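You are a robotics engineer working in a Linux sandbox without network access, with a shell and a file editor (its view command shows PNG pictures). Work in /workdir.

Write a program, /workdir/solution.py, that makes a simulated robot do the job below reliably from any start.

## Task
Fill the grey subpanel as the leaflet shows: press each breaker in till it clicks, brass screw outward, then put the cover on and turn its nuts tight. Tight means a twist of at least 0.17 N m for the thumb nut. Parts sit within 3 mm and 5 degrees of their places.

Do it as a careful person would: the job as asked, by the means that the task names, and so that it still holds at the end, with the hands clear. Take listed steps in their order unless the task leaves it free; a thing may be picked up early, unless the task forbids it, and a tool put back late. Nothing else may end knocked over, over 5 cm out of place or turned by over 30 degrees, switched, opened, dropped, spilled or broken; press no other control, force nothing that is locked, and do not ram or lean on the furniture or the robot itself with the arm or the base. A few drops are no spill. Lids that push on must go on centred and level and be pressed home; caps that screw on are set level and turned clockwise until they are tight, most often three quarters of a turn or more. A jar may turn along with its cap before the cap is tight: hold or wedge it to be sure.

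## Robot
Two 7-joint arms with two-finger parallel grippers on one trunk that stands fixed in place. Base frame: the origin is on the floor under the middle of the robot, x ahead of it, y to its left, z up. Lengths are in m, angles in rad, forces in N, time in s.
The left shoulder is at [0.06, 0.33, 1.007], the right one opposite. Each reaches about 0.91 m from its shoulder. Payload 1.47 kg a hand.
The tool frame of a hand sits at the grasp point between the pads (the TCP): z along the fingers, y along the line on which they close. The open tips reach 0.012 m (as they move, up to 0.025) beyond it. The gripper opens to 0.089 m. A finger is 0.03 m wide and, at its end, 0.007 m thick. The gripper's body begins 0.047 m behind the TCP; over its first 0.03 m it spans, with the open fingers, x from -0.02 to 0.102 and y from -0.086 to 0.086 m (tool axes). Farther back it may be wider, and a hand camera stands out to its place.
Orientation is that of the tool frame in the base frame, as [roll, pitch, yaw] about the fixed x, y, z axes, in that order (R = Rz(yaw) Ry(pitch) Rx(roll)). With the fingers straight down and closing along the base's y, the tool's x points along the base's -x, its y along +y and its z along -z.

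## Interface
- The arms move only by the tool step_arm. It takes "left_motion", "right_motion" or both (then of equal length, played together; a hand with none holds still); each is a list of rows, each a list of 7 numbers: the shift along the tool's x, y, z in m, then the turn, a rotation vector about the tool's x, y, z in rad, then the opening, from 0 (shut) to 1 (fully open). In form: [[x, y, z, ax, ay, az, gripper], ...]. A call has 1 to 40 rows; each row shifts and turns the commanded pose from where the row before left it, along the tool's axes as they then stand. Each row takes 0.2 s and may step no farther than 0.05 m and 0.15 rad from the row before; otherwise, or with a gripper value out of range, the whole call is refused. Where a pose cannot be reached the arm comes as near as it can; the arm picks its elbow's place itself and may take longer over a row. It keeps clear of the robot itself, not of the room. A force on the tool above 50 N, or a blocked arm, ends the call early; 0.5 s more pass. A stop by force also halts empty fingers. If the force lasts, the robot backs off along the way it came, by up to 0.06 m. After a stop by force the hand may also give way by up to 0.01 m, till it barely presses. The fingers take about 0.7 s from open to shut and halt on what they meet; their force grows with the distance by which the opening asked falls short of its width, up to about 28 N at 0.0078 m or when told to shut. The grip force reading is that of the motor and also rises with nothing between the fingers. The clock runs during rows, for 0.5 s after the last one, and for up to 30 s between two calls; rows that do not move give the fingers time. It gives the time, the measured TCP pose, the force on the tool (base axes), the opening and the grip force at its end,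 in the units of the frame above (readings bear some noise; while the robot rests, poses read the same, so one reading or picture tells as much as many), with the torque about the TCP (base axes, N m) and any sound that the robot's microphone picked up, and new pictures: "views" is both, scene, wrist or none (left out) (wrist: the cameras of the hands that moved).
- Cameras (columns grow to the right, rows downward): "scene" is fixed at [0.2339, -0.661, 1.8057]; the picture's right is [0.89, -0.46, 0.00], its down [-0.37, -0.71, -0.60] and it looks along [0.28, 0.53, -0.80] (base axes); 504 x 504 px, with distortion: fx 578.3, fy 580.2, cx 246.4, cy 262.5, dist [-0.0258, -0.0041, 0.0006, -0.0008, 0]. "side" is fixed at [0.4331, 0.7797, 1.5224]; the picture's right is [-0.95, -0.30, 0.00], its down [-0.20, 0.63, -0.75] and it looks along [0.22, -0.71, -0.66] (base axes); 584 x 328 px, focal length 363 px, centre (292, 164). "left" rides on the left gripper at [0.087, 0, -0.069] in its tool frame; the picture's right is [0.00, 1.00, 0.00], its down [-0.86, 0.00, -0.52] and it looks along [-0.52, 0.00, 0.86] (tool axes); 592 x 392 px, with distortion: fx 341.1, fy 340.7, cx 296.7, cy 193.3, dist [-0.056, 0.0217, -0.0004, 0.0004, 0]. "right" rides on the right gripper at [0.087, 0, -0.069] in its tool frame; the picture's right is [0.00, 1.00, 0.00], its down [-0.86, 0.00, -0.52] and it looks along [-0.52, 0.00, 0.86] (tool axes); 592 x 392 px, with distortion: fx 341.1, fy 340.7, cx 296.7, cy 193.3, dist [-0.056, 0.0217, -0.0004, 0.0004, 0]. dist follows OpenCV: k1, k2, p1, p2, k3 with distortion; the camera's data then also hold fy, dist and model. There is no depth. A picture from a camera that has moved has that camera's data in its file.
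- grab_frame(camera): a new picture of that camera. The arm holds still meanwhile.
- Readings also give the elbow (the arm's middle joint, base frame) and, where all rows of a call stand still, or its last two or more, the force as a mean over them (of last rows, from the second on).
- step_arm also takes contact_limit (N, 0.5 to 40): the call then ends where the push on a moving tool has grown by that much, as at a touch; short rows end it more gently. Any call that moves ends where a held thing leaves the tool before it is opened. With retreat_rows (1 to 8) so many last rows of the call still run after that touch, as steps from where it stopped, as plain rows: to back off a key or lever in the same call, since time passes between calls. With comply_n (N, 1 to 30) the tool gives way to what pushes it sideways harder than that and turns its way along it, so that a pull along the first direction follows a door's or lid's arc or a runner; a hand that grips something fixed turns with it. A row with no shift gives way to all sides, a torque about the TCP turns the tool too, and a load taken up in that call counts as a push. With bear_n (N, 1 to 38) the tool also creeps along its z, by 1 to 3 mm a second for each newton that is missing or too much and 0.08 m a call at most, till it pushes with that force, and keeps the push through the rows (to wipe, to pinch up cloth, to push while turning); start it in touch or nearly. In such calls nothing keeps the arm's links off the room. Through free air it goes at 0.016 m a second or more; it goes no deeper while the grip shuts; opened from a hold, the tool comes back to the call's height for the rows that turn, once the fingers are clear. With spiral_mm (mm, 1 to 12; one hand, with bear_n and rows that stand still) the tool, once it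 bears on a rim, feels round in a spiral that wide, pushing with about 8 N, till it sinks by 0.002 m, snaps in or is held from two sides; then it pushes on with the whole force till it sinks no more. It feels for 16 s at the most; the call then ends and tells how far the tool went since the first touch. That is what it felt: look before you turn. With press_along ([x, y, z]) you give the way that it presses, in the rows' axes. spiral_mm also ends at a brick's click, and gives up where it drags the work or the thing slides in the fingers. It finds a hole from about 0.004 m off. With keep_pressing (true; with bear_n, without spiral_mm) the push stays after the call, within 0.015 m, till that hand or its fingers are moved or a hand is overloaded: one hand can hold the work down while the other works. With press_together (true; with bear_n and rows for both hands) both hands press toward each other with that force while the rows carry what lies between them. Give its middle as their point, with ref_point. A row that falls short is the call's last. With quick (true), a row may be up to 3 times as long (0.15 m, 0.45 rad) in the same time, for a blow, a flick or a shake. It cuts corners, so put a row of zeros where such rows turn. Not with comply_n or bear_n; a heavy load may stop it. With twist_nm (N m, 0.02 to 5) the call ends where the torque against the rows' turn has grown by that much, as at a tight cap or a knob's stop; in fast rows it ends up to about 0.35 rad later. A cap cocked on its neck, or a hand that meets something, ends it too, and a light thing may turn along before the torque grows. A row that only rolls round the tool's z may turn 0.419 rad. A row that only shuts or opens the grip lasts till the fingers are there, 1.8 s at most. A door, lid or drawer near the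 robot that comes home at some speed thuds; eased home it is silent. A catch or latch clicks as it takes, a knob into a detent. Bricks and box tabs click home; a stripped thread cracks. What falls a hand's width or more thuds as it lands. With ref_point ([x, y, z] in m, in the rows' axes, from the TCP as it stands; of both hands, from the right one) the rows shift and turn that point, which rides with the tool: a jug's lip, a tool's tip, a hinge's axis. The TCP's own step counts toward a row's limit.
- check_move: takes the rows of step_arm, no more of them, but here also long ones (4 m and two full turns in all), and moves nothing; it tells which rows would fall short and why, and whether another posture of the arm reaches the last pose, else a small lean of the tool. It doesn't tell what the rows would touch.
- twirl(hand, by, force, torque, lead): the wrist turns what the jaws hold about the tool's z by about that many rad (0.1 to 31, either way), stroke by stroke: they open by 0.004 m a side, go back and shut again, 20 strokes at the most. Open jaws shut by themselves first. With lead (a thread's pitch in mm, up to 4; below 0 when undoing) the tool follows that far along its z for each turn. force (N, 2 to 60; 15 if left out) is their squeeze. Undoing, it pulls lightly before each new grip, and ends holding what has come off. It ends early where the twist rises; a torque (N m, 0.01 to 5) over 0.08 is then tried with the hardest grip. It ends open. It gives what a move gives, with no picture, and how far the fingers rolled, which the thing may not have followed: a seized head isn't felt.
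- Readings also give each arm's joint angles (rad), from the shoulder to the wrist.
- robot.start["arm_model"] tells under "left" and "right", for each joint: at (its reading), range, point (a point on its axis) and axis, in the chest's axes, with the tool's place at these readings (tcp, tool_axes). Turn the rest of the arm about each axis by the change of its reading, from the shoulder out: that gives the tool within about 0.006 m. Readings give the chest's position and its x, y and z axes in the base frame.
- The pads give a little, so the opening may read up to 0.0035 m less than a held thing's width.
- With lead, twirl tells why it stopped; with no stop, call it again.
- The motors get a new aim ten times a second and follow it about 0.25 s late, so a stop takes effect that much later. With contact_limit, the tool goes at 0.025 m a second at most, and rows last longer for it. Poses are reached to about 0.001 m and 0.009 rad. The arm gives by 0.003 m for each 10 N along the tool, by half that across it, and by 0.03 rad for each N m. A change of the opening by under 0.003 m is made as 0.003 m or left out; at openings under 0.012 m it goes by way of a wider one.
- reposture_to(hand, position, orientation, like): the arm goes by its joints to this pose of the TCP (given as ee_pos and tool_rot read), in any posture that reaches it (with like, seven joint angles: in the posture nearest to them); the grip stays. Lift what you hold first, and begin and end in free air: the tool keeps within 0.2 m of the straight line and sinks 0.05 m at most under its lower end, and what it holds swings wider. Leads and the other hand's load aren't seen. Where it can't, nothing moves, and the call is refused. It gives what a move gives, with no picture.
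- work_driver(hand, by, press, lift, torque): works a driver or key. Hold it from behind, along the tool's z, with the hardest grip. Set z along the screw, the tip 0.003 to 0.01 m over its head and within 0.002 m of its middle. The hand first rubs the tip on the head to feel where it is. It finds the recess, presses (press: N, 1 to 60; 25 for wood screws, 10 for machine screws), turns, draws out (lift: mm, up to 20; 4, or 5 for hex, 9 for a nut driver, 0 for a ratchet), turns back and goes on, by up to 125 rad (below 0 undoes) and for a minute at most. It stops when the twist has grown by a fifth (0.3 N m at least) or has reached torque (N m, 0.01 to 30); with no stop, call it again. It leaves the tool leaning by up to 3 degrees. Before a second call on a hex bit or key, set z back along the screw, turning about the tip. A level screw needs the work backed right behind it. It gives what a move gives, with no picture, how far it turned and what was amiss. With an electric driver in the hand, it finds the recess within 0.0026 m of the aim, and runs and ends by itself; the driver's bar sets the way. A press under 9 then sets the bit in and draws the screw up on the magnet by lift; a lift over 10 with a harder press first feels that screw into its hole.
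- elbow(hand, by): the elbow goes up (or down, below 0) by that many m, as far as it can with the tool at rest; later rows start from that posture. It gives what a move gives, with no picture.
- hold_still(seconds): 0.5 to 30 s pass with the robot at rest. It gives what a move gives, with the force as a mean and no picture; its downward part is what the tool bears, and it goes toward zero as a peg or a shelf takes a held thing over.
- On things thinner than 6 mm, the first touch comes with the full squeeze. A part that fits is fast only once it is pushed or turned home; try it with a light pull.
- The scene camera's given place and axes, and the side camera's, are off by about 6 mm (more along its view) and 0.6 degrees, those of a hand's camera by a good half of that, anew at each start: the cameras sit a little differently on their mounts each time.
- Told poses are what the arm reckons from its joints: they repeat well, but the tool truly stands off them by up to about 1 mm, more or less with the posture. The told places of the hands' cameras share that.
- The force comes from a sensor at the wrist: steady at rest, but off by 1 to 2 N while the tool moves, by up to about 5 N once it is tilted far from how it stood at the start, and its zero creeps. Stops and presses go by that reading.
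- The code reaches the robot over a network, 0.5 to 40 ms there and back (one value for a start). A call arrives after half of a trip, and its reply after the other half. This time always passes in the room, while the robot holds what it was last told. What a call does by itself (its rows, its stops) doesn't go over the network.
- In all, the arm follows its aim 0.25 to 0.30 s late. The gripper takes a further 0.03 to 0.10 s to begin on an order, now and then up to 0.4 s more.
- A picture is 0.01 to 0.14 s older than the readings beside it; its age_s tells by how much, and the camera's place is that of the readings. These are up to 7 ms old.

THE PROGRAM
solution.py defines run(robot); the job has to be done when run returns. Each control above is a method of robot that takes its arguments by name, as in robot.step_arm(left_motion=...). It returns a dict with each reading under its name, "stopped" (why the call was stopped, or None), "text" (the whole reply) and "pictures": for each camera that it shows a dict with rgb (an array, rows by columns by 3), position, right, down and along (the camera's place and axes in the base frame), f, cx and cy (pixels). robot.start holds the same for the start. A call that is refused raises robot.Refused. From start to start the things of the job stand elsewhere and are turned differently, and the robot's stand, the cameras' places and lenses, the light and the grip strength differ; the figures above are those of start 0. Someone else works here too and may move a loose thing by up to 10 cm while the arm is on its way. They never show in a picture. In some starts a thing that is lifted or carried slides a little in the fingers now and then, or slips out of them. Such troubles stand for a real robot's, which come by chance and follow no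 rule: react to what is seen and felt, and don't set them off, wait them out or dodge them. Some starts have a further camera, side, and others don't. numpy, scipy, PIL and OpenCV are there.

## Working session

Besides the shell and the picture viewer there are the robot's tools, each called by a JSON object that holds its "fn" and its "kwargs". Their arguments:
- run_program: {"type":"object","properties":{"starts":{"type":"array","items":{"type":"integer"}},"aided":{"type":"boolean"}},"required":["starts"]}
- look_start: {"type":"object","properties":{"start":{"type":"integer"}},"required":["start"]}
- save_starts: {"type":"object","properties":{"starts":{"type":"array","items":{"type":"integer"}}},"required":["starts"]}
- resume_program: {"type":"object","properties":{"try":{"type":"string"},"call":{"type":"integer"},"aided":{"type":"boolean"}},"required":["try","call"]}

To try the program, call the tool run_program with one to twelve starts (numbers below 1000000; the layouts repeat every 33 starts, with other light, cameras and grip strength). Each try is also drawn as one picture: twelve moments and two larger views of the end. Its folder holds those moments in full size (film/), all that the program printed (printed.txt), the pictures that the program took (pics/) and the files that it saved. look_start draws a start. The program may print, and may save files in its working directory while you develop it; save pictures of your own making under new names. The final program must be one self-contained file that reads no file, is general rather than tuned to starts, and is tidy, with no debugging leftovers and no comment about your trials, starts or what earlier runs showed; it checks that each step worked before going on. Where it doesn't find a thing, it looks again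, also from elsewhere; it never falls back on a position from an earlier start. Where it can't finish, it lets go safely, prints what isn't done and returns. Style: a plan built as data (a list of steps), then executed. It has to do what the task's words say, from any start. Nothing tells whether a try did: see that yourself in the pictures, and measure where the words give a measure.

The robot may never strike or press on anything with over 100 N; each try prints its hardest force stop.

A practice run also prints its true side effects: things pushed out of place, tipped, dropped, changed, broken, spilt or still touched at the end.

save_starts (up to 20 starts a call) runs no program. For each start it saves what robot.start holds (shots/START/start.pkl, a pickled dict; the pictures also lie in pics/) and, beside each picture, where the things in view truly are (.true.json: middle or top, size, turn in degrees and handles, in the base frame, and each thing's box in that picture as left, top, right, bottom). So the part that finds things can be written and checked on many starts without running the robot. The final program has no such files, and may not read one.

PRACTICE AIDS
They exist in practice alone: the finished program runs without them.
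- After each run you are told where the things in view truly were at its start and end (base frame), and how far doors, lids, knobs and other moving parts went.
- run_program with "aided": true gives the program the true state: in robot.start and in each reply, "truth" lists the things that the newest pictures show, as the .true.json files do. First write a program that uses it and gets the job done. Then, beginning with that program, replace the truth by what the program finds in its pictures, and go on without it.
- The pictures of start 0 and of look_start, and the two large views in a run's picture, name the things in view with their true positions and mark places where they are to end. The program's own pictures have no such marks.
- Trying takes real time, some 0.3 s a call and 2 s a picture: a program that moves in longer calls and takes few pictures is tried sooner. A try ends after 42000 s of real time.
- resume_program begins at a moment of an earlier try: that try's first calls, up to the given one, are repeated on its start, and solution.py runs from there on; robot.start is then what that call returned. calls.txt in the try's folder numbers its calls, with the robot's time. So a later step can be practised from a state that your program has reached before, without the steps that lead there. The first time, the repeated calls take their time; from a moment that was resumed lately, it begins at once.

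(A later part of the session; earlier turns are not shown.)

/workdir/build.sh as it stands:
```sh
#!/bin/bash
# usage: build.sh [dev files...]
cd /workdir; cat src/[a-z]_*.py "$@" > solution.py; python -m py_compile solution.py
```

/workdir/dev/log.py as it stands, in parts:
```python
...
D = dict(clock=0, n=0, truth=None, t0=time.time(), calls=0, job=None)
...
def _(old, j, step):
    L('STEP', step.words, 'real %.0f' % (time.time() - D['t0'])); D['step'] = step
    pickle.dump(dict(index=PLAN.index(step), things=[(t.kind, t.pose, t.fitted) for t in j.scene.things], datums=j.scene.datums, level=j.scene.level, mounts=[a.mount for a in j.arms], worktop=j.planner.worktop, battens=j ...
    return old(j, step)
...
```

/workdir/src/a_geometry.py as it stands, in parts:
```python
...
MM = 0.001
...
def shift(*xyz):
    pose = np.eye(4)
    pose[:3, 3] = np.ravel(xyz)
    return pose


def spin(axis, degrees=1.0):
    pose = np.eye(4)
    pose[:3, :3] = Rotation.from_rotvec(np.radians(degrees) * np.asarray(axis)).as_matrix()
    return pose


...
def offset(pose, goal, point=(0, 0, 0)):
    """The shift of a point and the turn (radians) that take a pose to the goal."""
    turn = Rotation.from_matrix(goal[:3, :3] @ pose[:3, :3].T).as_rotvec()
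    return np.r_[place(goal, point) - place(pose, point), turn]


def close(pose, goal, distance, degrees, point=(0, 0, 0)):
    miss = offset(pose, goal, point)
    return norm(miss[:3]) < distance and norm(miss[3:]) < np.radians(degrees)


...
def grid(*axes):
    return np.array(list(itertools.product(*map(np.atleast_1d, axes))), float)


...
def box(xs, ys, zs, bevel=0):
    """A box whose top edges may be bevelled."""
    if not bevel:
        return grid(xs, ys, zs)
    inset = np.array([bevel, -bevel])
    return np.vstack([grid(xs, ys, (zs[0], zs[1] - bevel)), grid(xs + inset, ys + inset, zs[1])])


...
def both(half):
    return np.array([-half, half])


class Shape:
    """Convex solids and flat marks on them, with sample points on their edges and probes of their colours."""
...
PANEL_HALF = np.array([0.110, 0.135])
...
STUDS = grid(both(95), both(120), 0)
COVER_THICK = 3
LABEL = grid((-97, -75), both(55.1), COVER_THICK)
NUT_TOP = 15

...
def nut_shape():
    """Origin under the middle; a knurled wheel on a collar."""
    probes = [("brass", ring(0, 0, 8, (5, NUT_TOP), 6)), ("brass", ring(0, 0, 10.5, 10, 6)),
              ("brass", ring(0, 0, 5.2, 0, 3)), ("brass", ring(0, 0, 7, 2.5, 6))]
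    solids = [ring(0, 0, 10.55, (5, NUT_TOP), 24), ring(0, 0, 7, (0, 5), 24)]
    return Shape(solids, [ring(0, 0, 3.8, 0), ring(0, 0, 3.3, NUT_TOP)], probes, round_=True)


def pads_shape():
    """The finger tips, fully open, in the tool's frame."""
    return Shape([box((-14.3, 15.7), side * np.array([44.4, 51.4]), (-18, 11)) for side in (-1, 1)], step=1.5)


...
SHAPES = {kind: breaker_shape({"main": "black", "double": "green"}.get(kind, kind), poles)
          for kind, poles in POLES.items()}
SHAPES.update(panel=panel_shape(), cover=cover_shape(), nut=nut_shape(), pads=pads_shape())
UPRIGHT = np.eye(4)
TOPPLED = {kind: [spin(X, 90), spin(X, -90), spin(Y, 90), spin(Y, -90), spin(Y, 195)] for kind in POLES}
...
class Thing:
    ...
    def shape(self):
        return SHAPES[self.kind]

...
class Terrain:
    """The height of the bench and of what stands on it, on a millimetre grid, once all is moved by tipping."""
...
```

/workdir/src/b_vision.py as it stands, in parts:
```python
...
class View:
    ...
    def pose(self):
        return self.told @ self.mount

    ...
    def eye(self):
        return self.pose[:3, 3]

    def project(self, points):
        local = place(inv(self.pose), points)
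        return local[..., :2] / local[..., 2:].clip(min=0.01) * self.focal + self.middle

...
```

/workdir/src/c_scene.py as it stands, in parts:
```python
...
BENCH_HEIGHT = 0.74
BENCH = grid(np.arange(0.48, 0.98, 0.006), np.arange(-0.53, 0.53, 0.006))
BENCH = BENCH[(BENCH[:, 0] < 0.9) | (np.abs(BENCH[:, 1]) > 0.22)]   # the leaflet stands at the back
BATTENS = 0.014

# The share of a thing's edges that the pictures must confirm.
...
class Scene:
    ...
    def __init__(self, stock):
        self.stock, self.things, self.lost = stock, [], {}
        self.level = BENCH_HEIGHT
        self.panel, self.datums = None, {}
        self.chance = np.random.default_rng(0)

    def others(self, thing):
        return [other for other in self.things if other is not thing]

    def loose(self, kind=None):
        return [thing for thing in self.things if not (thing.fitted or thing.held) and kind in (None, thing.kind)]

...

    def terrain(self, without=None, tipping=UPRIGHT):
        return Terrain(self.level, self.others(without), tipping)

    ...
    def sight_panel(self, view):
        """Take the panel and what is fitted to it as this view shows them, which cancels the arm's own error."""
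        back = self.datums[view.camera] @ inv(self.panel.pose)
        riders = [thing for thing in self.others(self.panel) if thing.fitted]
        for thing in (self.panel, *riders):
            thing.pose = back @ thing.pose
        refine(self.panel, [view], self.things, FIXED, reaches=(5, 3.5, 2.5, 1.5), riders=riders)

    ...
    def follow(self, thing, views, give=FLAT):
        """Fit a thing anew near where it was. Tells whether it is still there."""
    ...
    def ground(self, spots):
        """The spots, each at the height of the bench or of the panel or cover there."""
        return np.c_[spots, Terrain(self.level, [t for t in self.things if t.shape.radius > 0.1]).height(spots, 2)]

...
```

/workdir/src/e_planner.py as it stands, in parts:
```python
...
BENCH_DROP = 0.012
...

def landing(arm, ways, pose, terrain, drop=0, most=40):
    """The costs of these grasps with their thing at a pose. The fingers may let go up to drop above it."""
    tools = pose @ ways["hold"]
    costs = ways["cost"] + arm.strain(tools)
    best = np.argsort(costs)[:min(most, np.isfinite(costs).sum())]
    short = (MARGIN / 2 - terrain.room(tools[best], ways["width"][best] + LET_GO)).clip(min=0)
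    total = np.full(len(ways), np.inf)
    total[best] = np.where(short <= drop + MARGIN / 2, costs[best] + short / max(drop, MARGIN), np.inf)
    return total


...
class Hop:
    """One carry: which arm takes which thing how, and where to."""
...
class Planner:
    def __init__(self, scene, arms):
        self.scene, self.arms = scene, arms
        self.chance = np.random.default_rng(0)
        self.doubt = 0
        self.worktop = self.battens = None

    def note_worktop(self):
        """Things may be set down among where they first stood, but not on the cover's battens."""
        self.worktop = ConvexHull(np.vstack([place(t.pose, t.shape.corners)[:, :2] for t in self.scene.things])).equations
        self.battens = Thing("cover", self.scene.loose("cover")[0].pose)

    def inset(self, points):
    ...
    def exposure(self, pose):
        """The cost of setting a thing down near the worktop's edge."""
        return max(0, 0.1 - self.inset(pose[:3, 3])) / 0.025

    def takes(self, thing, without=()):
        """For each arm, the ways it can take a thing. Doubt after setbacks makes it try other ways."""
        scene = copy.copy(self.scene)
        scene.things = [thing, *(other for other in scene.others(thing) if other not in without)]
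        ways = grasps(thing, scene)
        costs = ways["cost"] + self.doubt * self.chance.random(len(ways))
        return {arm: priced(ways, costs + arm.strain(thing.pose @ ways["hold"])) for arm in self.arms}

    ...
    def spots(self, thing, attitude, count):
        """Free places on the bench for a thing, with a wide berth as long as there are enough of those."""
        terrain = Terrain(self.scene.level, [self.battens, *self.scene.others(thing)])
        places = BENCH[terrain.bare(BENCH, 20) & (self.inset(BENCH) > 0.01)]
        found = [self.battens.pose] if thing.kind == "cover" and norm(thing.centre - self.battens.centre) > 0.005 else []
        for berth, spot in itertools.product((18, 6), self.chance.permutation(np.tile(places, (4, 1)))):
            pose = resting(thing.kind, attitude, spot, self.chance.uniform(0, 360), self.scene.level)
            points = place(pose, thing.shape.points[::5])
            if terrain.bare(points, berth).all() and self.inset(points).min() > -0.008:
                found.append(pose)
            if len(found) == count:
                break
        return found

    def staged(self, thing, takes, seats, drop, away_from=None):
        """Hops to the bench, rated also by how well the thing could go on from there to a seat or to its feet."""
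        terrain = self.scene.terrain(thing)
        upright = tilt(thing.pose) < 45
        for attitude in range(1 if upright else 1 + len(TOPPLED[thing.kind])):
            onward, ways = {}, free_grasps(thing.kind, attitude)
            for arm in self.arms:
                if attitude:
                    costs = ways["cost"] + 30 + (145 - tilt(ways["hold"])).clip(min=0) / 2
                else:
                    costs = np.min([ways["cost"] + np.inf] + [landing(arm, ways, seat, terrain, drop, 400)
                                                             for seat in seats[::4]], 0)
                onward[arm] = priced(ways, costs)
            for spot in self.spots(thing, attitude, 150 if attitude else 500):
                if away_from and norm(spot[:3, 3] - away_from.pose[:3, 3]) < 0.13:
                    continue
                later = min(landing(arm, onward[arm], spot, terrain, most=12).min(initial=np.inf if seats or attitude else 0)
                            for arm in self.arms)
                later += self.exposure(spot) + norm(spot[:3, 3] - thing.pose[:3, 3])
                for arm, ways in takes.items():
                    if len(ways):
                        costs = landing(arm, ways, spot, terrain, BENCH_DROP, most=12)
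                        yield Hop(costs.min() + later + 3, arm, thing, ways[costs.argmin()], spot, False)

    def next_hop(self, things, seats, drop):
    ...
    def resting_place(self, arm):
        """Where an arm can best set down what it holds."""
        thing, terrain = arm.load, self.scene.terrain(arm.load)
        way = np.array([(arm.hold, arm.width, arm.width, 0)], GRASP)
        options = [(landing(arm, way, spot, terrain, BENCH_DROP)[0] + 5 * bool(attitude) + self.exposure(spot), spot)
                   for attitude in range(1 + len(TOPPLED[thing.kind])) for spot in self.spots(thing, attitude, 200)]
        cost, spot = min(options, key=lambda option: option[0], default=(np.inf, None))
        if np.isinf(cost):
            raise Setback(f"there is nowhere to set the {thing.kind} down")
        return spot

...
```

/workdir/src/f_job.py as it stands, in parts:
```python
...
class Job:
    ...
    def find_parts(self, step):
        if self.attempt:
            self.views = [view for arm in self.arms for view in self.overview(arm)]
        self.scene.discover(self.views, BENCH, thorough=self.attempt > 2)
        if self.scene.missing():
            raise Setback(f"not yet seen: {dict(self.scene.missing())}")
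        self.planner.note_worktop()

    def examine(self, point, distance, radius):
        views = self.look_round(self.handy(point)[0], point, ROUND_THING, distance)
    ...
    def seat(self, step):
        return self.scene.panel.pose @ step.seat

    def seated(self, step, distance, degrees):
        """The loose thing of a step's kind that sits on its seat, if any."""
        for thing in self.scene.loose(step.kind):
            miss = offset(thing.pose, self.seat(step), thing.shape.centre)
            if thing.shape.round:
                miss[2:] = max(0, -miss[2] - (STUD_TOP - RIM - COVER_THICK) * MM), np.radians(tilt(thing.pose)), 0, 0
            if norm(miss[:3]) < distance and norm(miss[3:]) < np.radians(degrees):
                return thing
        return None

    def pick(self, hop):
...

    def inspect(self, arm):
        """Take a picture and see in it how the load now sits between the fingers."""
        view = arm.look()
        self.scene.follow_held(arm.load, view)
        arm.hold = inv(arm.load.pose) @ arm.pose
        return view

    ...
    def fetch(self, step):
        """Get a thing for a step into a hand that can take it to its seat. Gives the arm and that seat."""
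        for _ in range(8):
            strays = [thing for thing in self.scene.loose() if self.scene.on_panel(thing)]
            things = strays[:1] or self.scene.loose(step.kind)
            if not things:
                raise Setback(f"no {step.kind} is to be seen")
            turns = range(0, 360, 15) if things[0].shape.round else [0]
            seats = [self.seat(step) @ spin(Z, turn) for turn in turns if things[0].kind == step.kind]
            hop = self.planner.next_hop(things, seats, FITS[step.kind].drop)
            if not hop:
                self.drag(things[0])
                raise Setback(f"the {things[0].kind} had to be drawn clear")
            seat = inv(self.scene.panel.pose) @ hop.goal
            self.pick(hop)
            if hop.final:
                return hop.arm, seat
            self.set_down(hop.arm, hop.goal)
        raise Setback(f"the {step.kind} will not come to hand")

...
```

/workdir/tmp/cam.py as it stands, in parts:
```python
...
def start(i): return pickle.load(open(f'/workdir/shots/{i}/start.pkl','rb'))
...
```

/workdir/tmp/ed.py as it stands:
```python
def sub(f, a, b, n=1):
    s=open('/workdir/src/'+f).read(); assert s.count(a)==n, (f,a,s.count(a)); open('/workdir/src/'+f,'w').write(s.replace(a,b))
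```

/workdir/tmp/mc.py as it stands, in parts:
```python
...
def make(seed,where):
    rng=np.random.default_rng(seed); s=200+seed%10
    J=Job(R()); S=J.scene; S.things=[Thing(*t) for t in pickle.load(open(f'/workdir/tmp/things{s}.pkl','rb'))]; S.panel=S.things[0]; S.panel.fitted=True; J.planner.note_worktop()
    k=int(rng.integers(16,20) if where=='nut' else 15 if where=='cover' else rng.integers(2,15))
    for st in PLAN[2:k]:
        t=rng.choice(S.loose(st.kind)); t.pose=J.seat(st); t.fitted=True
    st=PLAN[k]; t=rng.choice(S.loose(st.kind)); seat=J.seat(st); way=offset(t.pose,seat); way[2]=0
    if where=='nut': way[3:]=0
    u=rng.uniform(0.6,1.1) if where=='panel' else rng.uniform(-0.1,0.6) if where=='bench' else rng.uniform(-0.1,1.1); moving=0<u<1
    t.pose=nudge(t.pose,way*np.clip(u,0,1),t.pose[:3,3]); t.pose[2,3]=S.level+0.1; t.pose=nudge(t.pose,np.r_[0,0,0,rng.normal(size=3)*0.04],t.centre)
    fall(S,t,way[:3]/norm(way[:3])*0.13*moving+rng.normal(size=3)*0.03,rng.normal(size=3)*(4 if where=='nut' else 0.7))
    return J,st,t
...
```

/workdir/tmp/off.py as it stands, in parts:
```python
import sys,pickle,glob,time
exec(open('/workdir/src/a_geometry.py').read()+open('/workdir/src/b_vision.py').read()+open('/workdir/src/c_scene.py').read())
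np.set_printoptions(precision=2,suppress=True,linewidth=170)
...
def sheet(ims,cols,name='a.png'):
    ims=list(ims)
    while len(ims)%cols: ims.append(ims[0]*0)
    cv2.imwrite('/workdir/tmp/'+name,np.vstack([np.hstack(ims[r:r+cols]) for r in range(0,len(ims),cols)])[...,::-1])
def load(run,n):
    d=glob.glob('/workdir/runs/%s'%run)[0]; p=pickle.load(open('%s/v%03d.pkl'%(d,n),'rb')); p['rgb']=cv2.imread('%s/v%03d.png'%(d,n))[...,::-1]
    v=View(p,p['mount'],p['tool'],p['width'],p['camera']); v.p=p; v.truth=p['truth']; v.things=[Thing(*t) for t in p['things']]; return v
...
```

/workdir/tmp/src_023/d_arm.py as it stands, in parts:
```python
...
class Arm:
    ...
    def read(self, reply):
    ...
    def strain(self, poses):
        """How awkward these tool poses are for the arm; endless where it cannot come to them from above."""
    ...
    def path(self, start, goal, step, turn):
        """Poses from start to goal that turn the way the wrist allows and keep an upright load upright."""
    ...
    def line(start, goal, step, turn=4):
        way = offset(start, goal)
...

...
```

```bash
cd /workdir && python - <<'E'
exec(open('/workdir/tmp/ed.py').read())
sub('e_planner.py','''    costs = ways["cost"] + arm.strain(tools)
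    best = np.argsort''','''    costs = np.where(np.abs(tools[:, 2, 1]) < 0.13, ways["cost"] + arm.strain(tools), np.inf)
    best = np.argsort''')
sub('e_planner.py','''                for arm, ways in takes.items():
                    if len(ways):
                        costs = landing(arm, ways, spot, terrain, BENCH_DROP, most=12)
                        yield Hop(costs.min() + later + 3, arm, thing, ways[costs.argmin()], spot, False)
''','''                for (arm, ways), goal in itertools.product(takes.items(), alike(thing, spot, 40 if attitude else 360)):
                    if len(ways) and np.isfinite(later):
                        costs = landing(arm, ways, goal, terrain, BENCH_DROP, most=12)
                        yield Hop(costs.min() + later + 3, arm, thing, ways[costs.argmin()], goal, False)
''')
sub('e_planner.py','''def landing(arm''','''def alike(thing, pose, step):
    """The pose, and for a round thing also those that differ from it by turns of so many degrees about its axis."""
    return [pose @ spin(Z, turn) for turn in range(0, 360, step if thing.shape.round else 360)]


def landing(arm''')
sub('e_planner.py','''        options = [(landing(arm, way, spot, terrain, BENCH_DROP)[0] + 5 * bool(attitude) + self.exposure(spot), spot)
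                   for attitude in range(1 + len(TOPPLED[thing.kind])) for spot in self.spots(thing, attitude, 200)]
''','''        options = [(landing(arm, way, goal, terrain, BENCH_DROP)[0] + 5 * bool(attitude) + self.exposure(spot), goal)
                   for attitude in range(1 + len(TOPPLED[thing.kind])) for spot in self.spots(thing, attitude, 200)
                   for goal in alike(thing, spot, 10 if attitude else 360)]
''')
sub('f_job.py','''            turns = range(0, 360, 15) if things[0].shape.round else [0]
            seats = [self.seat(step) @ spin(Z, turn) for turn in turns if things[0].kind == step.kind]
''','''            seats = alike(things[0], self.seat(step), 15) if things[0].kind == step.kind else []
''')
E
sed -n '/def staged/,/def next_hop/p' src/e_planner.py
```

```text
    def staged(self, thing, takes, seats, drop, away_from=None):
        """Hops to the bench, rated also by how well the thing could go on from there to a seat or to its feet."""
        terrain = self.scene.terrain(thing)
        upright = tilt(thing.pose) < 45
        for attitude in range(1 if upright else 1 + len(TOPPLED[thing.kind])):
            onward, ways = {}, free_grasps(thing.kind, attitude)
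            for arm in self.arms:
                if attitude:
                    costs = ways["cost"] + 30 + (145 - tilt(ways["hold"])).clip(min=0) / 2
                else:
                    costs = np.min([ways["cost"] + np.inf] + [landing(arm, ways, seat, terrain, drop, 400)
                                                             for seat in seats[::4]], 0)
                onward[arm] = priced(ways, costs)
            for spot in self.spots(thing, attitude, 150 if attitude else 500):
                if away_from and norm(spot[:3, 3] - away_from.pose[:3, 3]) < 0.13:
                    continue
                later = min(landing(arm, onward[arm], spot, terrain, most=12).min(initial=np.inf if seats or attitude else 0)
                            for arm in self.arms)
                later += self.exposure(spot) + norm(spot[:3, 3] - thing.pose[:3, 3])
                for (arm, ways), goal in itertools.product(takes.items(), alike(thing, spot, 40 if attitude else 360)):
                    if len(ways) and np.isfinite(later):
                        costs = landing(arm, ways, goal, terrain, BENCH_DROP, most=12)
                        yield Hop(costs.min() + later + 3, arm, thing, ways[costs.argmin()], goal, False)

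    def next_hop(self, things, seats, drop):
```

```bash
cd /workdir && python - <<'E'
exec(open('/workdir/tmp/ed.py').read())
sub('e_planner.py','alike(thing, spot, 40 if attitude else 360)','alike(thing, spot, 60 if attitude else 360)')
sub('e_planner.py','''        scene = copy.copy(self.scene)
''','''        if thing.shape.round:
            thing.pose = thing.pose @ spin(Z, -np.degrees(np.arctan2(*thing.pose[2, :2])))
        scene = copy.copy(self.scene)
''')
E
./build.sh;export OMP_NUM_THREADS=1 OPENBLAS_NUM_THREADS=1;  (timeout 500 python tmp/mc.py nut 2,9,10,17,18,19,23,24,25,26,27,28,29,30,31,32,33,34,35,36 > tmp/o1.txt 2>&1 &) ; timeout 500 python tmp/mc.py nut 44,47,49,50,51,59,62,66,67,68,69,70,71,72,73,74,75,76,77,78,79 > tmp/o2.txt 2>&1;  cat tmp/o2.txt tmp/o1.txt
```

```text
44 18 nut [547. -54. 751.] tilt90 [-10.   3.   0.] r>55 w22 c40 | r>0 w22 c10 | rF w22 c1 15s
47 16 nut [590. -72. 747.] tilt180 [ -0.   0. -10.] r>180 w22 c89 | r>90 w22 c57 | r>0 w22 c21 | rF w22 c1 16s
49 16 nut [584.  79. 751.] tilt90 [10.  2.  0.] drag[-17. -10.]>90 | l>0 w22 c22 | lF w22 c1 22s
50 19 nut [532.  57. 748.] tilt180 [ -0.  -0. -10.] r>90 w22 c56 | r>0 w22 c24 | lF w22 c1 14s
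51 17 nut [580.  96. 751.] tilt90 [-6.  8.  0.] drag[ 0. 50.]>90 | l>90 w22 c42 | l>0 w22 c21 | lF w22 c1 26s
59 19 nut [592.  83. 750.] tilt90 [-8. -6.  0.] drag[-25.  43.]>90 | l>0 w22 c21 | lF w22 c1 18s
62 17 nut [521. 139. 748.] tilt180 [ -0.  -0. -10.] l>90 w22 c56 | l>0 w22 c21 | lF w22 c1 14s
66 19 nut [566.  81. 750.] tilt90 [-4. -9.  0.] l>55 w22 c37 | l>0 w22 c10 | lF w22 c1 12s
67 19 nut [627.  78. 816.] tilt90 [-4.  9.  0.] r>0 w22 c24 | lF w22 c1 7s
68 17 nut [573. -49. 747.] tilt0 [-0.  0. 10.] rF w22 c1 1s
69 16 nut [ 564. -289.  750.] tilt90 [ 4. -9.  0.] r>0 w22 c21 | rF w22 c1 7s
70 18 nut [609.  52. 812.] tilt0 [ 0. -0. 10.] rF w22 c1 2s
71 19 nut [723.  63. 814.] tilt180 [  0.   0. -10.] l>90 w22 c61 | l>0 w22 c21 | lF w22 c1 10s
72 19 nut [724.  50. 814.] tilt55 [7. 5. 6.] l>0 w22 c13 | lF w22 c1 5s
73 19 nut [810.  81. 815.] tilt90 [-4. -9. -0.] l>90 w22 c41 | l>0 w22 c21 | lF w22 c1 10s
74 16 nut [592. -26. 748.] tilt180 [  0.   0. -10.] r>180 w22 c89 | r>90 w22 c56 | r>0 w22 c21 | rF w22 c1 19s
75 18 nut [ 772. -168.  750.] tilt55 [5. 6. 6.] FAIL 7s
76 18 nut [ 707. -145.  814.] tilt0 [ 0.  0. 10.] rF w22 c1 2s
77 16 nut [573. -14. 747.] tilt0 [-0.  0. 10.] rF w22 c1 2s
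78 18 nut [616. -43. 813.] tilt180 [  0.   0. -10.] l>90 w22 c56 | l>0 w22 c23 | rF w22 c2 19s
79 16 nut [584. -76. 748.] tilt180 [ -0.   0. -10.] r>180 w22 c86 | r>90 w22 c56 | r>0 w22 c21 | rF w22 c1 23s
2 19 nut [592. -85. 748.] tilt180 [  0.   0. -10.] r>180 w22 c90 | r>90 w22 c56 | r>0 w22 c24 | lF w22 c1 20s
9 17 nut [649.  97. 814.] tilt180 [ -0.  -0. -10.] l>90 w22 c57 | l>0 w22 c21 | lF w22 c1 13s
10 19 nut [718. 288. 750.] tilt90 [9. 4. 0.] l>55 w22 c38 | l>0 w22 c10 | lF w22 c1 12s
17 18 nut [542. -90. 748.] tilt180 [ -0.   0. -10.] r>90 w22 c57 | r>0 w22 c21 | rF w22 c1 13s
18 19 nut [708.  36. 813.] tilt180 [  0.   0. -10.] drag[10. 17.]>180 | l>90 w22 c59 | l>0 w22 c21 | lF w22 c1 30s
19 18 nut [ 932. -212.  751.] tilt90 [-8. -7.  0.] drag[-43. -25.]>90 | r>90 w22 c43 | r>0 w22 c21 | rF w22 c1 24s
23 16 nut [ 614. -186.  750.] tilt90 [ 6. -8.  0.] r>55 w22 c38 | r>0 w22 c10 | rF w22 c1 11s
24 17 nut [539. 102. 750.] tilt90 [-8.  6.  0.] drag[ 25. -43.]>90 | r>0 w22 c21 | rF w22 c1 20s
25 18 nut [ 823. -266.  751.] tilt90 [10.  2.  0.] r>55 w22 c39 | r>0 w22 c13 | rF w22 c1 10s
26 19 nut [869. 143. 751.] tilt90 [ 7. -7.  0.] drag[-43.  25.]>90 | drag[-43.  25.]>90 | l>90 w22 c41 | l>0 w22 c21 | lF w22 c1 33s
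27 16 nut [583. -40. 748.] tilt180 [ -0.  -0. -10.] r>90 w22 c57 | r>0 w22 c21 | rF w22 c1 15s
28 18 nut [ 795. -146.  816.] tilt90 [-9. -4.  0.] r>0 w22 c21 | rF w22 c1 8s
29 19 nut [493. -38. 750.] tilt105 [ 9.  3. -3.] l>55 w22 c40 | l>0 w22 c10 | lF w22 c1 16s
30 16 nut [ 699. -193.  750.] tilt90 [ 2. 10.  0.] r>0 w22 c21 | rF w22 c1 8s
31 18 nut [ 598. -178.  748.] tilt180 [ -0.   0. -10.] r>90 w22 c57 | r>0 w22 c21 | rF w22 c1 15s
```

```bash
cd /workdir && cat > tmp/b1.py <<'E'
exec(open('/workdir/tmp/off.py').read())
ims=[]
for run in ['023_start201','023_start203','023_start204','023_start205']:
    best=None
    for f in sorted(glob.glob('runs/%s/v*.pkl'%run)):
        p=pickle.load(open(f,'rb'))
        if not any(t[0]=='cover' and (t[2] or t[3]) for t in p['things']): continue
        P=grid((0.67,0.87),(0.2,0.4),0.754)-p['position']; L=P@np.array([p['right'],p['down'],p['along']]).T; uv=L[:,:2]/L[:,2:]*341
        sc=(np.abs(uv)/[296,196]).max()+any(t[3] and t[0]=='cover' for t in p['things'])
        if not best or sc<best[0]: best=sc,int(f[-7:-4])
    v=load(run,best[1]); print(run,best,[ (offset(UPRIGHT,t.pose)*[1e3,1e3,1e3,57,57,57]) for t in load(run,20).things if t.kind=='cover'])
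    xs=np.arange(0.92,0.62,-0.001); ys=np.arange(0.46,0.14,-0.001); P=np.stack([*np.meshgrid(xs,ys,indexing='ij'),np.full((len(xs),len(ys)),0.754)],-1)
    uv=np.float32(v.project(P)); im=cv2.remap(v.rgb,uv[...,0],uv[...,1],cv2.INTER_LINEAR).astype(np.uint8)
    im[20::50,::4]=(255,255,0); im[::4,10::50]=(255,255,0); ims.append(im)
sheet(ims,4)
E
python tmp/b1.py
```

```text
023_start201 (np.float64(1.509766964471096), 228) [array([770.34, 302.74, 752.09,  -0.04,   0.06,   0.07])]
023_start203 (np.float64(1.3210587727181962), 144) [array([770.27, 300.26, 753.64,   0.1 ,  -0.03,  -0.09])]
023_start204 (np.float64(1.629826638767537), 145) [array([769.98, 301.74, 752.93,   0.07,  -0.01,  -0.06])]
023_start205 (np.float64(1.6354505958502934), 133) [array([769.89, 301.77, 753.56,  -0.12,   0.06,   0.02])]
```

View /workdir/tmp/a.png

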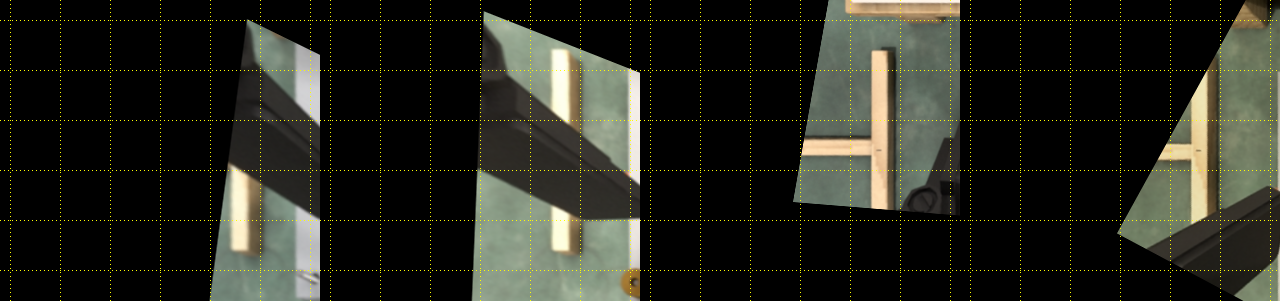

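```bash
cd /workdir && python - <<'E'
import pickle,numpy as np,cv2
st=pickle.load(open('shots/0/start.pkl','rb')); p=st['pictures']['scene']; Rm=np.array([p['right'],p['down'],p['along']]).T
def ray(u,v): return Rm@np.array([(u-p['cx'])/p['f'],(v-p['cy'])/p['f'],1])
o=np.array(p['position'])
for u,v in [(322,163),(392,46)]:
    for y in (0.2,0.22,0.24):
        r=ray(u,v); print(u,v,(o+r*(y-o[1])/r[1]).round(3))
ims=[cv2.resize(np.asarray(st['pictures'][k]),None,fx=1.5,fy=1.5)[:490] for k in ('scene','side')]
cv2.imwrite('tmp/a.png',np.hstack(ims)[...,::-1])
E
```

```text
322 163 [0.896 0.2   0.801]
322 163 [0.911 0.22  0.777]
322 163 [0.926 0.24  0.754]
392 46 [1.041 0.2   1.083]
392 46 [1.059 0.22  1.066]
392 46 [1.078 0.24  1.049]Traceback (most recent call last):
  File "<stdin>", line 8, in <module>
cv2.error: OpenCV(4.12.0) :-1: error: (-5:Bad argument) in function 'resize'
> Overload resolution failed:
>  - src data type = object is not supported
>  - Expected Ptr<cv::UMat> for argument 'src'
```

View /workdir/tmp/a.png

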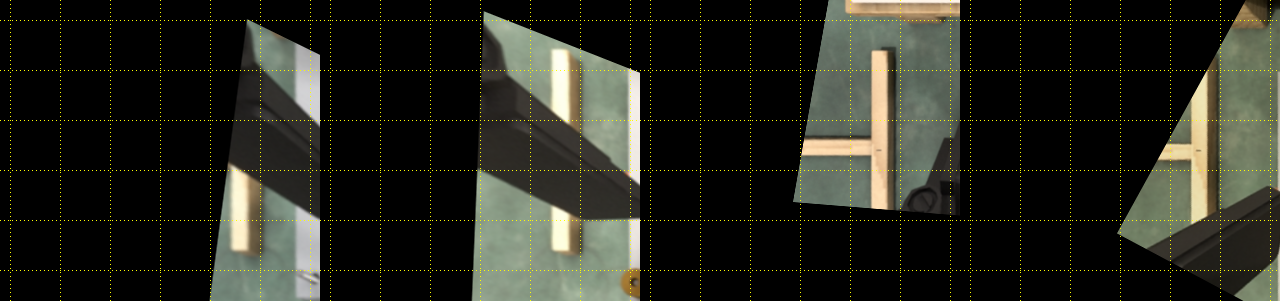

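```bash
cd /workdir && python - <<'E'
exec(open('/workdir/tmp/ed.py').read())
sub('a_geometry.py','''def pads_shape():''','''def rest_shape():
    """The battens that the cover lies on; origin as the cover's."""
    zs = (-BATTENS / MM, 0)
    return Shape([box(both(8), both(73), zs)] + [box(both(100), y + both(8), zs) for y in both(81)], step=50)


def stand_shape():
    """The space that the leaflet's stand takes up behind the panel; origin as the panel's."""
    return Shape([np.vstack([grid(x, (-210, 250), (0, top)) for x, top in ((180, 40), (345, 350))])], step=50)


def pads_shape():''')
sub('a_geometry.py','nut=nut_shape(), pads=pads_shape())','nut=nut_shape(),\n              rest=rest_shape(), stand=stand_shape(), pads=pads_shape())')
sub('a_geometry.py','COVER_THICK = 3\n','COVER_THICK = 3\nBATTENS = 0.014\n')
sub('c_scene.py','''BENCH = grid(np.arange(0.48, 0.98, 0.006), np.arange(-0.53, 0.53, 0.006))
BENCH = BENCH[(BENCH[:, 0] < 0.9) | (np.abs(BENCH[:, 1]) > 0.22)]   # the leaflet stands at the back
BATTENS = 0.014
''','''BENCH = grid(np.arange(0.48, 0.97, 0.006), np.arange(-0.53, 0.53, 0.006))
''')
sub('c_scene.py','''        self.panel, self.datums = None, {}
''','''        self.panel, self.rest, self.datums = None, None, {}
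''')
sub('c_scene.py','''    def terrain(self, without=None''','''    def furnish(self):
        """Add what only stands in the way."""
        self.rest = Thing("rest", self.loose("cover")[0].pose, fitted=True)
        self.things += [self.rest, Thing("stand", shift(self.panel.pose[:3, 3]), fitted=True)]

    def terrain(self, without=None''')
sub('c_scene.py','for thing in self.others(self.panel) if thing.fitted]','for thing in self.things if thing.fitted and thing.kind in self.stock]')
sub('c_scene.py','''        """The spots, each at the height of the bench or of the panel or cover there."""''','''        """The spots, each at the height of the bench or of the big thing there."""''')
sub('e_planner.py','self.worktop = self.battens = None','self.worktop = None')
sub('e_planner.py','''        """Things may be set down among where they first stood, but not on the cover's battens."""''','''        """Things may be set down among where they first stood."""''')
sub('e_planner.py','''        self.battens = Thing("cover", self.scene.loose("cover")[0].pose)
''','')
sub('e_planner.py','''        terrain = Terrain(self.scene.level, [self.battens, *self.scene.others(thing)])
''','''        terrain, rest = self.scene.terrain(thing), self.scene.rest.pose
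''')
sub('e_planner.py','''[self.battens.pose] if thing.kind == "cover" and norm(thing.centre - self.battens.centre) > 0.005 else []''','''[rest] if thing.kind == "cover" and (thing.held or not close(thing.pose, rest, 0.005, 2)) else []''')
sub('f_job.py','''        self.planner.note_worktop()
''','''        self.planner.note_worktop()
        self.scene.furnish()
''')
sub('f_job.py','''            self.pick(hop)
''','''            self.pick(hop)
            if hop.thing.shape.round:
                self.carry_inward(hop.arm)
''')
sub('f_job.py','''    def inspect(self, arm):''','''    def carry_inward(self, arm):
        """A nut that falls from high up rolls far. So it goes low to the panel's side, away from the bench's edge."""
        front = self.scene.panel.pose[0, 3] - PANEL_HALF[0]
        x, y, _ = arm.load.centre
        aside = self.scene.panel.pose[1, 3] + arm.side * (PANEL_HALF[1] + 0.09) - y
        corner, end = (shift(ahead, aside, 0) @ arm.aim for ahead in (min(0, front - 0.045 - x), front + 0.04 - x))
        poses = np.array(arm.line(arm.aim, corner, 0.03) + arm.line(corner, end, 0.03))
        room = self.scene.terrain(arm.load).room(shift(0.004, 0, 0) @ poses, arm.width)
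        if x < front and room.min() > 0.004 and np.isfinite(arm.strain(poses)).all():
            arm.follow(poses)

    def inspect(self, arm):''')
E
sed -i 's/, battens=j.planner.battens and j.planner.battens.pose//' dev/log.py
cat > dev/restore.py <<'E'
def restore(j, run, state, view=None):
    d = '/workdir/runs/%s/' % run; p = pickle.load(open(d + 'state%d.pkl' % state, 'rb')); s = j.scene
    things = p['things'] if view is None else pickle.load(open(d + 'v%03d.pkl' % view, 'rb'))['things']
    s.things = [Thing(*t[:3]) for t in things]; s.panel = s.things[0]; s.datums = p['datums']; s.level = p['level']
    for a, m in zip(j.arms, p['mounts']): a.mount[:] = m
    for a, m in zip(j.arms, p.get('middles', [np.eye(4)] * 2)): a.middle = m; a.pose = a.aim = a.pose @ m
    j.planner.worktop = p['worktop']
    if 'battens' in p:
        j.planner.worktop = ConvexHull(p['worktop'].points).equations
        s.things += [Thing('rest', p['battens'], True), Thing('stand', shift(s.panel.pose[:3, 3]), True)]
    s.rest = [t for t in s.things if t.kind == 'rest'][0]
    D['calls'] = state; D['n'] = 500
    return p['index']
E
sed -i 's/J.planner.note_worktop()/J.planner.note_worktop(); S.furnish()/' tmp/mc.py tmp/p1.py; ./build.sh; grep -n "radius" src/c_scene.py src/f_job.py | cut -c1-170; python - <<'E'
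import sys; sys.path.insert(0,'/workdir'); from solution import *
for k,s in SHAPES.items(): print(k,round(s.radius,3),len(s.points))
E
sed -i 's/turns=range(0,360,15) if st.kind==.nut. else \[0\]$/turns=range(0,360,15) if st.kind=="nut" else [0]/' tmp/p1.py; python tmp/p1.py 203
```

```text
src/c_scene.py:138:        free = ~inside(centres, [thing for thing in self.things if thing.shape.radius < 0.1], 3 * MM)
src/c_scene.py:168:        return np.c_[spots, Terrain(self.level, [t for t in self.things if t.shape.radius > 0.1]).height(spots, 2)]
src/c_scene.py:185:        spread = np.repeat([0.01 + 0.25 * SHAPES[kind].radius, 0.35], 3)
src/c_scene.py:194:        centres = centres[centres[:, 2] < self.terrain().height(centres, int(shape.radius / MM)) + shape.radius]
src/c_scene.py:196:        centres = centres[~inside(centres, self.things, 0.2 * shape.radius)]
src/c_scene.py:213:        near = norm(points - thing.centre, axis=1) < thing.shape.radius
src/f_job.py:129:    def examine(self, point, distance, radius):
src/f_job.py:132:        self.scene.discover(views, BENCH[norm(BENCH - point[:2], axis=1) < radius], thorough=True)
main 0.055 870
double 0.055 870
red 0.051 540
blue 0.051 540
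white 0.051 540
panel 0.186 3256
cover 0.175 1312
nut 0.013 240
rest 0.134 66
stand 0.301 72
pads 0.055 352
203 23 hops
main l F c1.3 w50/59 lean25 wind7>28 slack308>143 1s press l x-2 lean24 wind4
double l stage[0.62 0.21] c6.4 w50/59 lean25 wind20>113 slack300>120 8s
double l F c1.4 w50/59 lean25 wind-89>29 slack168>49 2s press l x-6 lean30 wind30
double l stage[0.6  0.17] c7.7 w50/59 lean25 wind14>-78 slack283>195 3s
double r F c2.2 w50/59 lean30 wind63>-23 slack56>108 1s press r x-6 lean30 wind-23
red r stage[ 0.71 -0.29] c6.4 w25/34 lean25 wind-21>-107 slack120>51 8s
red r F c2.5 w25/34 lean25 wind93>-33 slack80>30 3s press l x-6 lean30 wind27
red r stage[ 0.66 -0.29] c5.7 w25/34 lean25 wind-10>-99 slack286>115 7s
red r F c1.8 w25/34 lean20 wind99>-24 slack114>56 2s press r x-6 lean30 wind-26
red r F c0.7 w25/34 lean25 wind-24>-33 slack301>119 1s press r x-2 lean24 wind3
red r F c2.9 w25/34 lean35 wind31>-36 slack150>129 1s press l x-2 lean24 wind-4
blue r stage[ 0.68 -0.24] c7.3 w25/34 lean25 wind-3>-105 slack183>74 6s
blue r F c3.4 w25/34 lean30 wind97>-36 slack90>30 3s press l x-6 lean30 wind25
blue r F c0.6 w25/34 lean25 wind-2>-26 slack299>156 2s press r x-2 lean24 wind-2
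blue r F c2.0 w25/34 lean25 wind13>-31 slack70>136 2s press r x-2 lean24 wind5
blue r F c1.9 w25/34 lean30 wind16>-24 slack332>177 1s press r x-2 lean24 wind0
white r F c2.8 w25/34 lean20 wind-158>-26 slack107>46 2s press r x-6 lean30 wind-28
white r F c2.6 w25/34 lean35 wind4>-30 slack206>169 1s press r x-2 lean24 wind-4
cover l F c3.8 w12/32 lean25 wind-96>-70 slack10>24 0s
nut r F c0.6 w22/36 lean25 wind2>-5 slack236>235 8s strokes r lean10 120..-80
nut l F c0.6 w22/36 lean25 wind0>-3 slack223>221 5s strokes l lean10 76..-124
nut r F c0.6 w22/36 lean25 wind1>-5 slack268>53 3s strokes r lean37 73..-42
nut l F c0.6 w22/36 lean25 wind-35>-4 slack254>42 2s strokes l lean37 34..-71
```

```bash
cd /workdir; ls; ls src dev tmp | head -150; wc -l src/*; cat build.sh
```

```text
__pycache__
build.sh
dev
pics
runs
shots
solution.py
src
start0
tmp
dev:
base0.py
base1.py
dbg0.py
e1.py
e10.py
e11.py
e12.py
e13.py
e14.py
e2.py
e3.py
e4.py
e5.py
e6.py
e7.py
e8.py
e9.py
kin0.py
log.py
m0.py
restore.py
x1.py
x2.py

src:
a_geometry.py
b_vision.py
c_scene.py
d_arm.py
e_planner.py
f_job.py

tmp:
a.png
b.png
b1.py
ba.py
cal.pkl
cal2.pkl
cam.py
cov.py
d1.py
d2.py
d3.py
ed.py
efit.py
fitbrk.py
fitcov.py
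fitpanel.py
he0.pkl
k1.py
lg.sh
lh.sh
lib.py
mc.py
mc2.py
mem.log
mem.sh
mounts18.pkl
o1
o1.txt
o2
o2.txt
obs.pkl
off.py
p1.out
p1.py
p2.py
p3.py
panelpar.pkl
phys.py
q1.py
q2.py
q3.py
q4.py
q5.py
q6.py
q7.py
q8.py
s1.py
s2.py
s3.py
sheet.py
src_020
src_023
st.py
t1.py
t10.py
t11.py
t12.py
t13.py
t14.py
t15.py
t16.py
t17.py
t18.py
t19.py
t2.py
t20.py
t21.py
t22.py
t23.py
t24.py
t25.py
t3.py
t4.py
t5.py
t6.py
t7.py
t8.py
t9.py
things200.pkl
things201.pkl
things202.pkl
things203.pkl
things204.pkl
things205.pkl
things206.pkl
things207.pkl
things208.pkl
things209.pkl
top.py
truth.py
v.py
v1.py
v2.py
w200.pkl
w201.pkl
w202.pkl
w203.pkl
w204.pkl
w205.pkl
w206.pkl
w207.pkl
w208.pkl
w209.pkl
  387 src/a_geometry.py
  297 src/b_vision.py
  221 src/c_scene.py
  246 src/d_arm.py
  296 src/e_planner.py
  445 src/f_job.py
 1892 total
#!/bin/bash
# usage: build.sh [dev files...]
cd /workdir; cat src/[a-z]_*.py "$@" > solution.py; python -m py_compile solution.py
```

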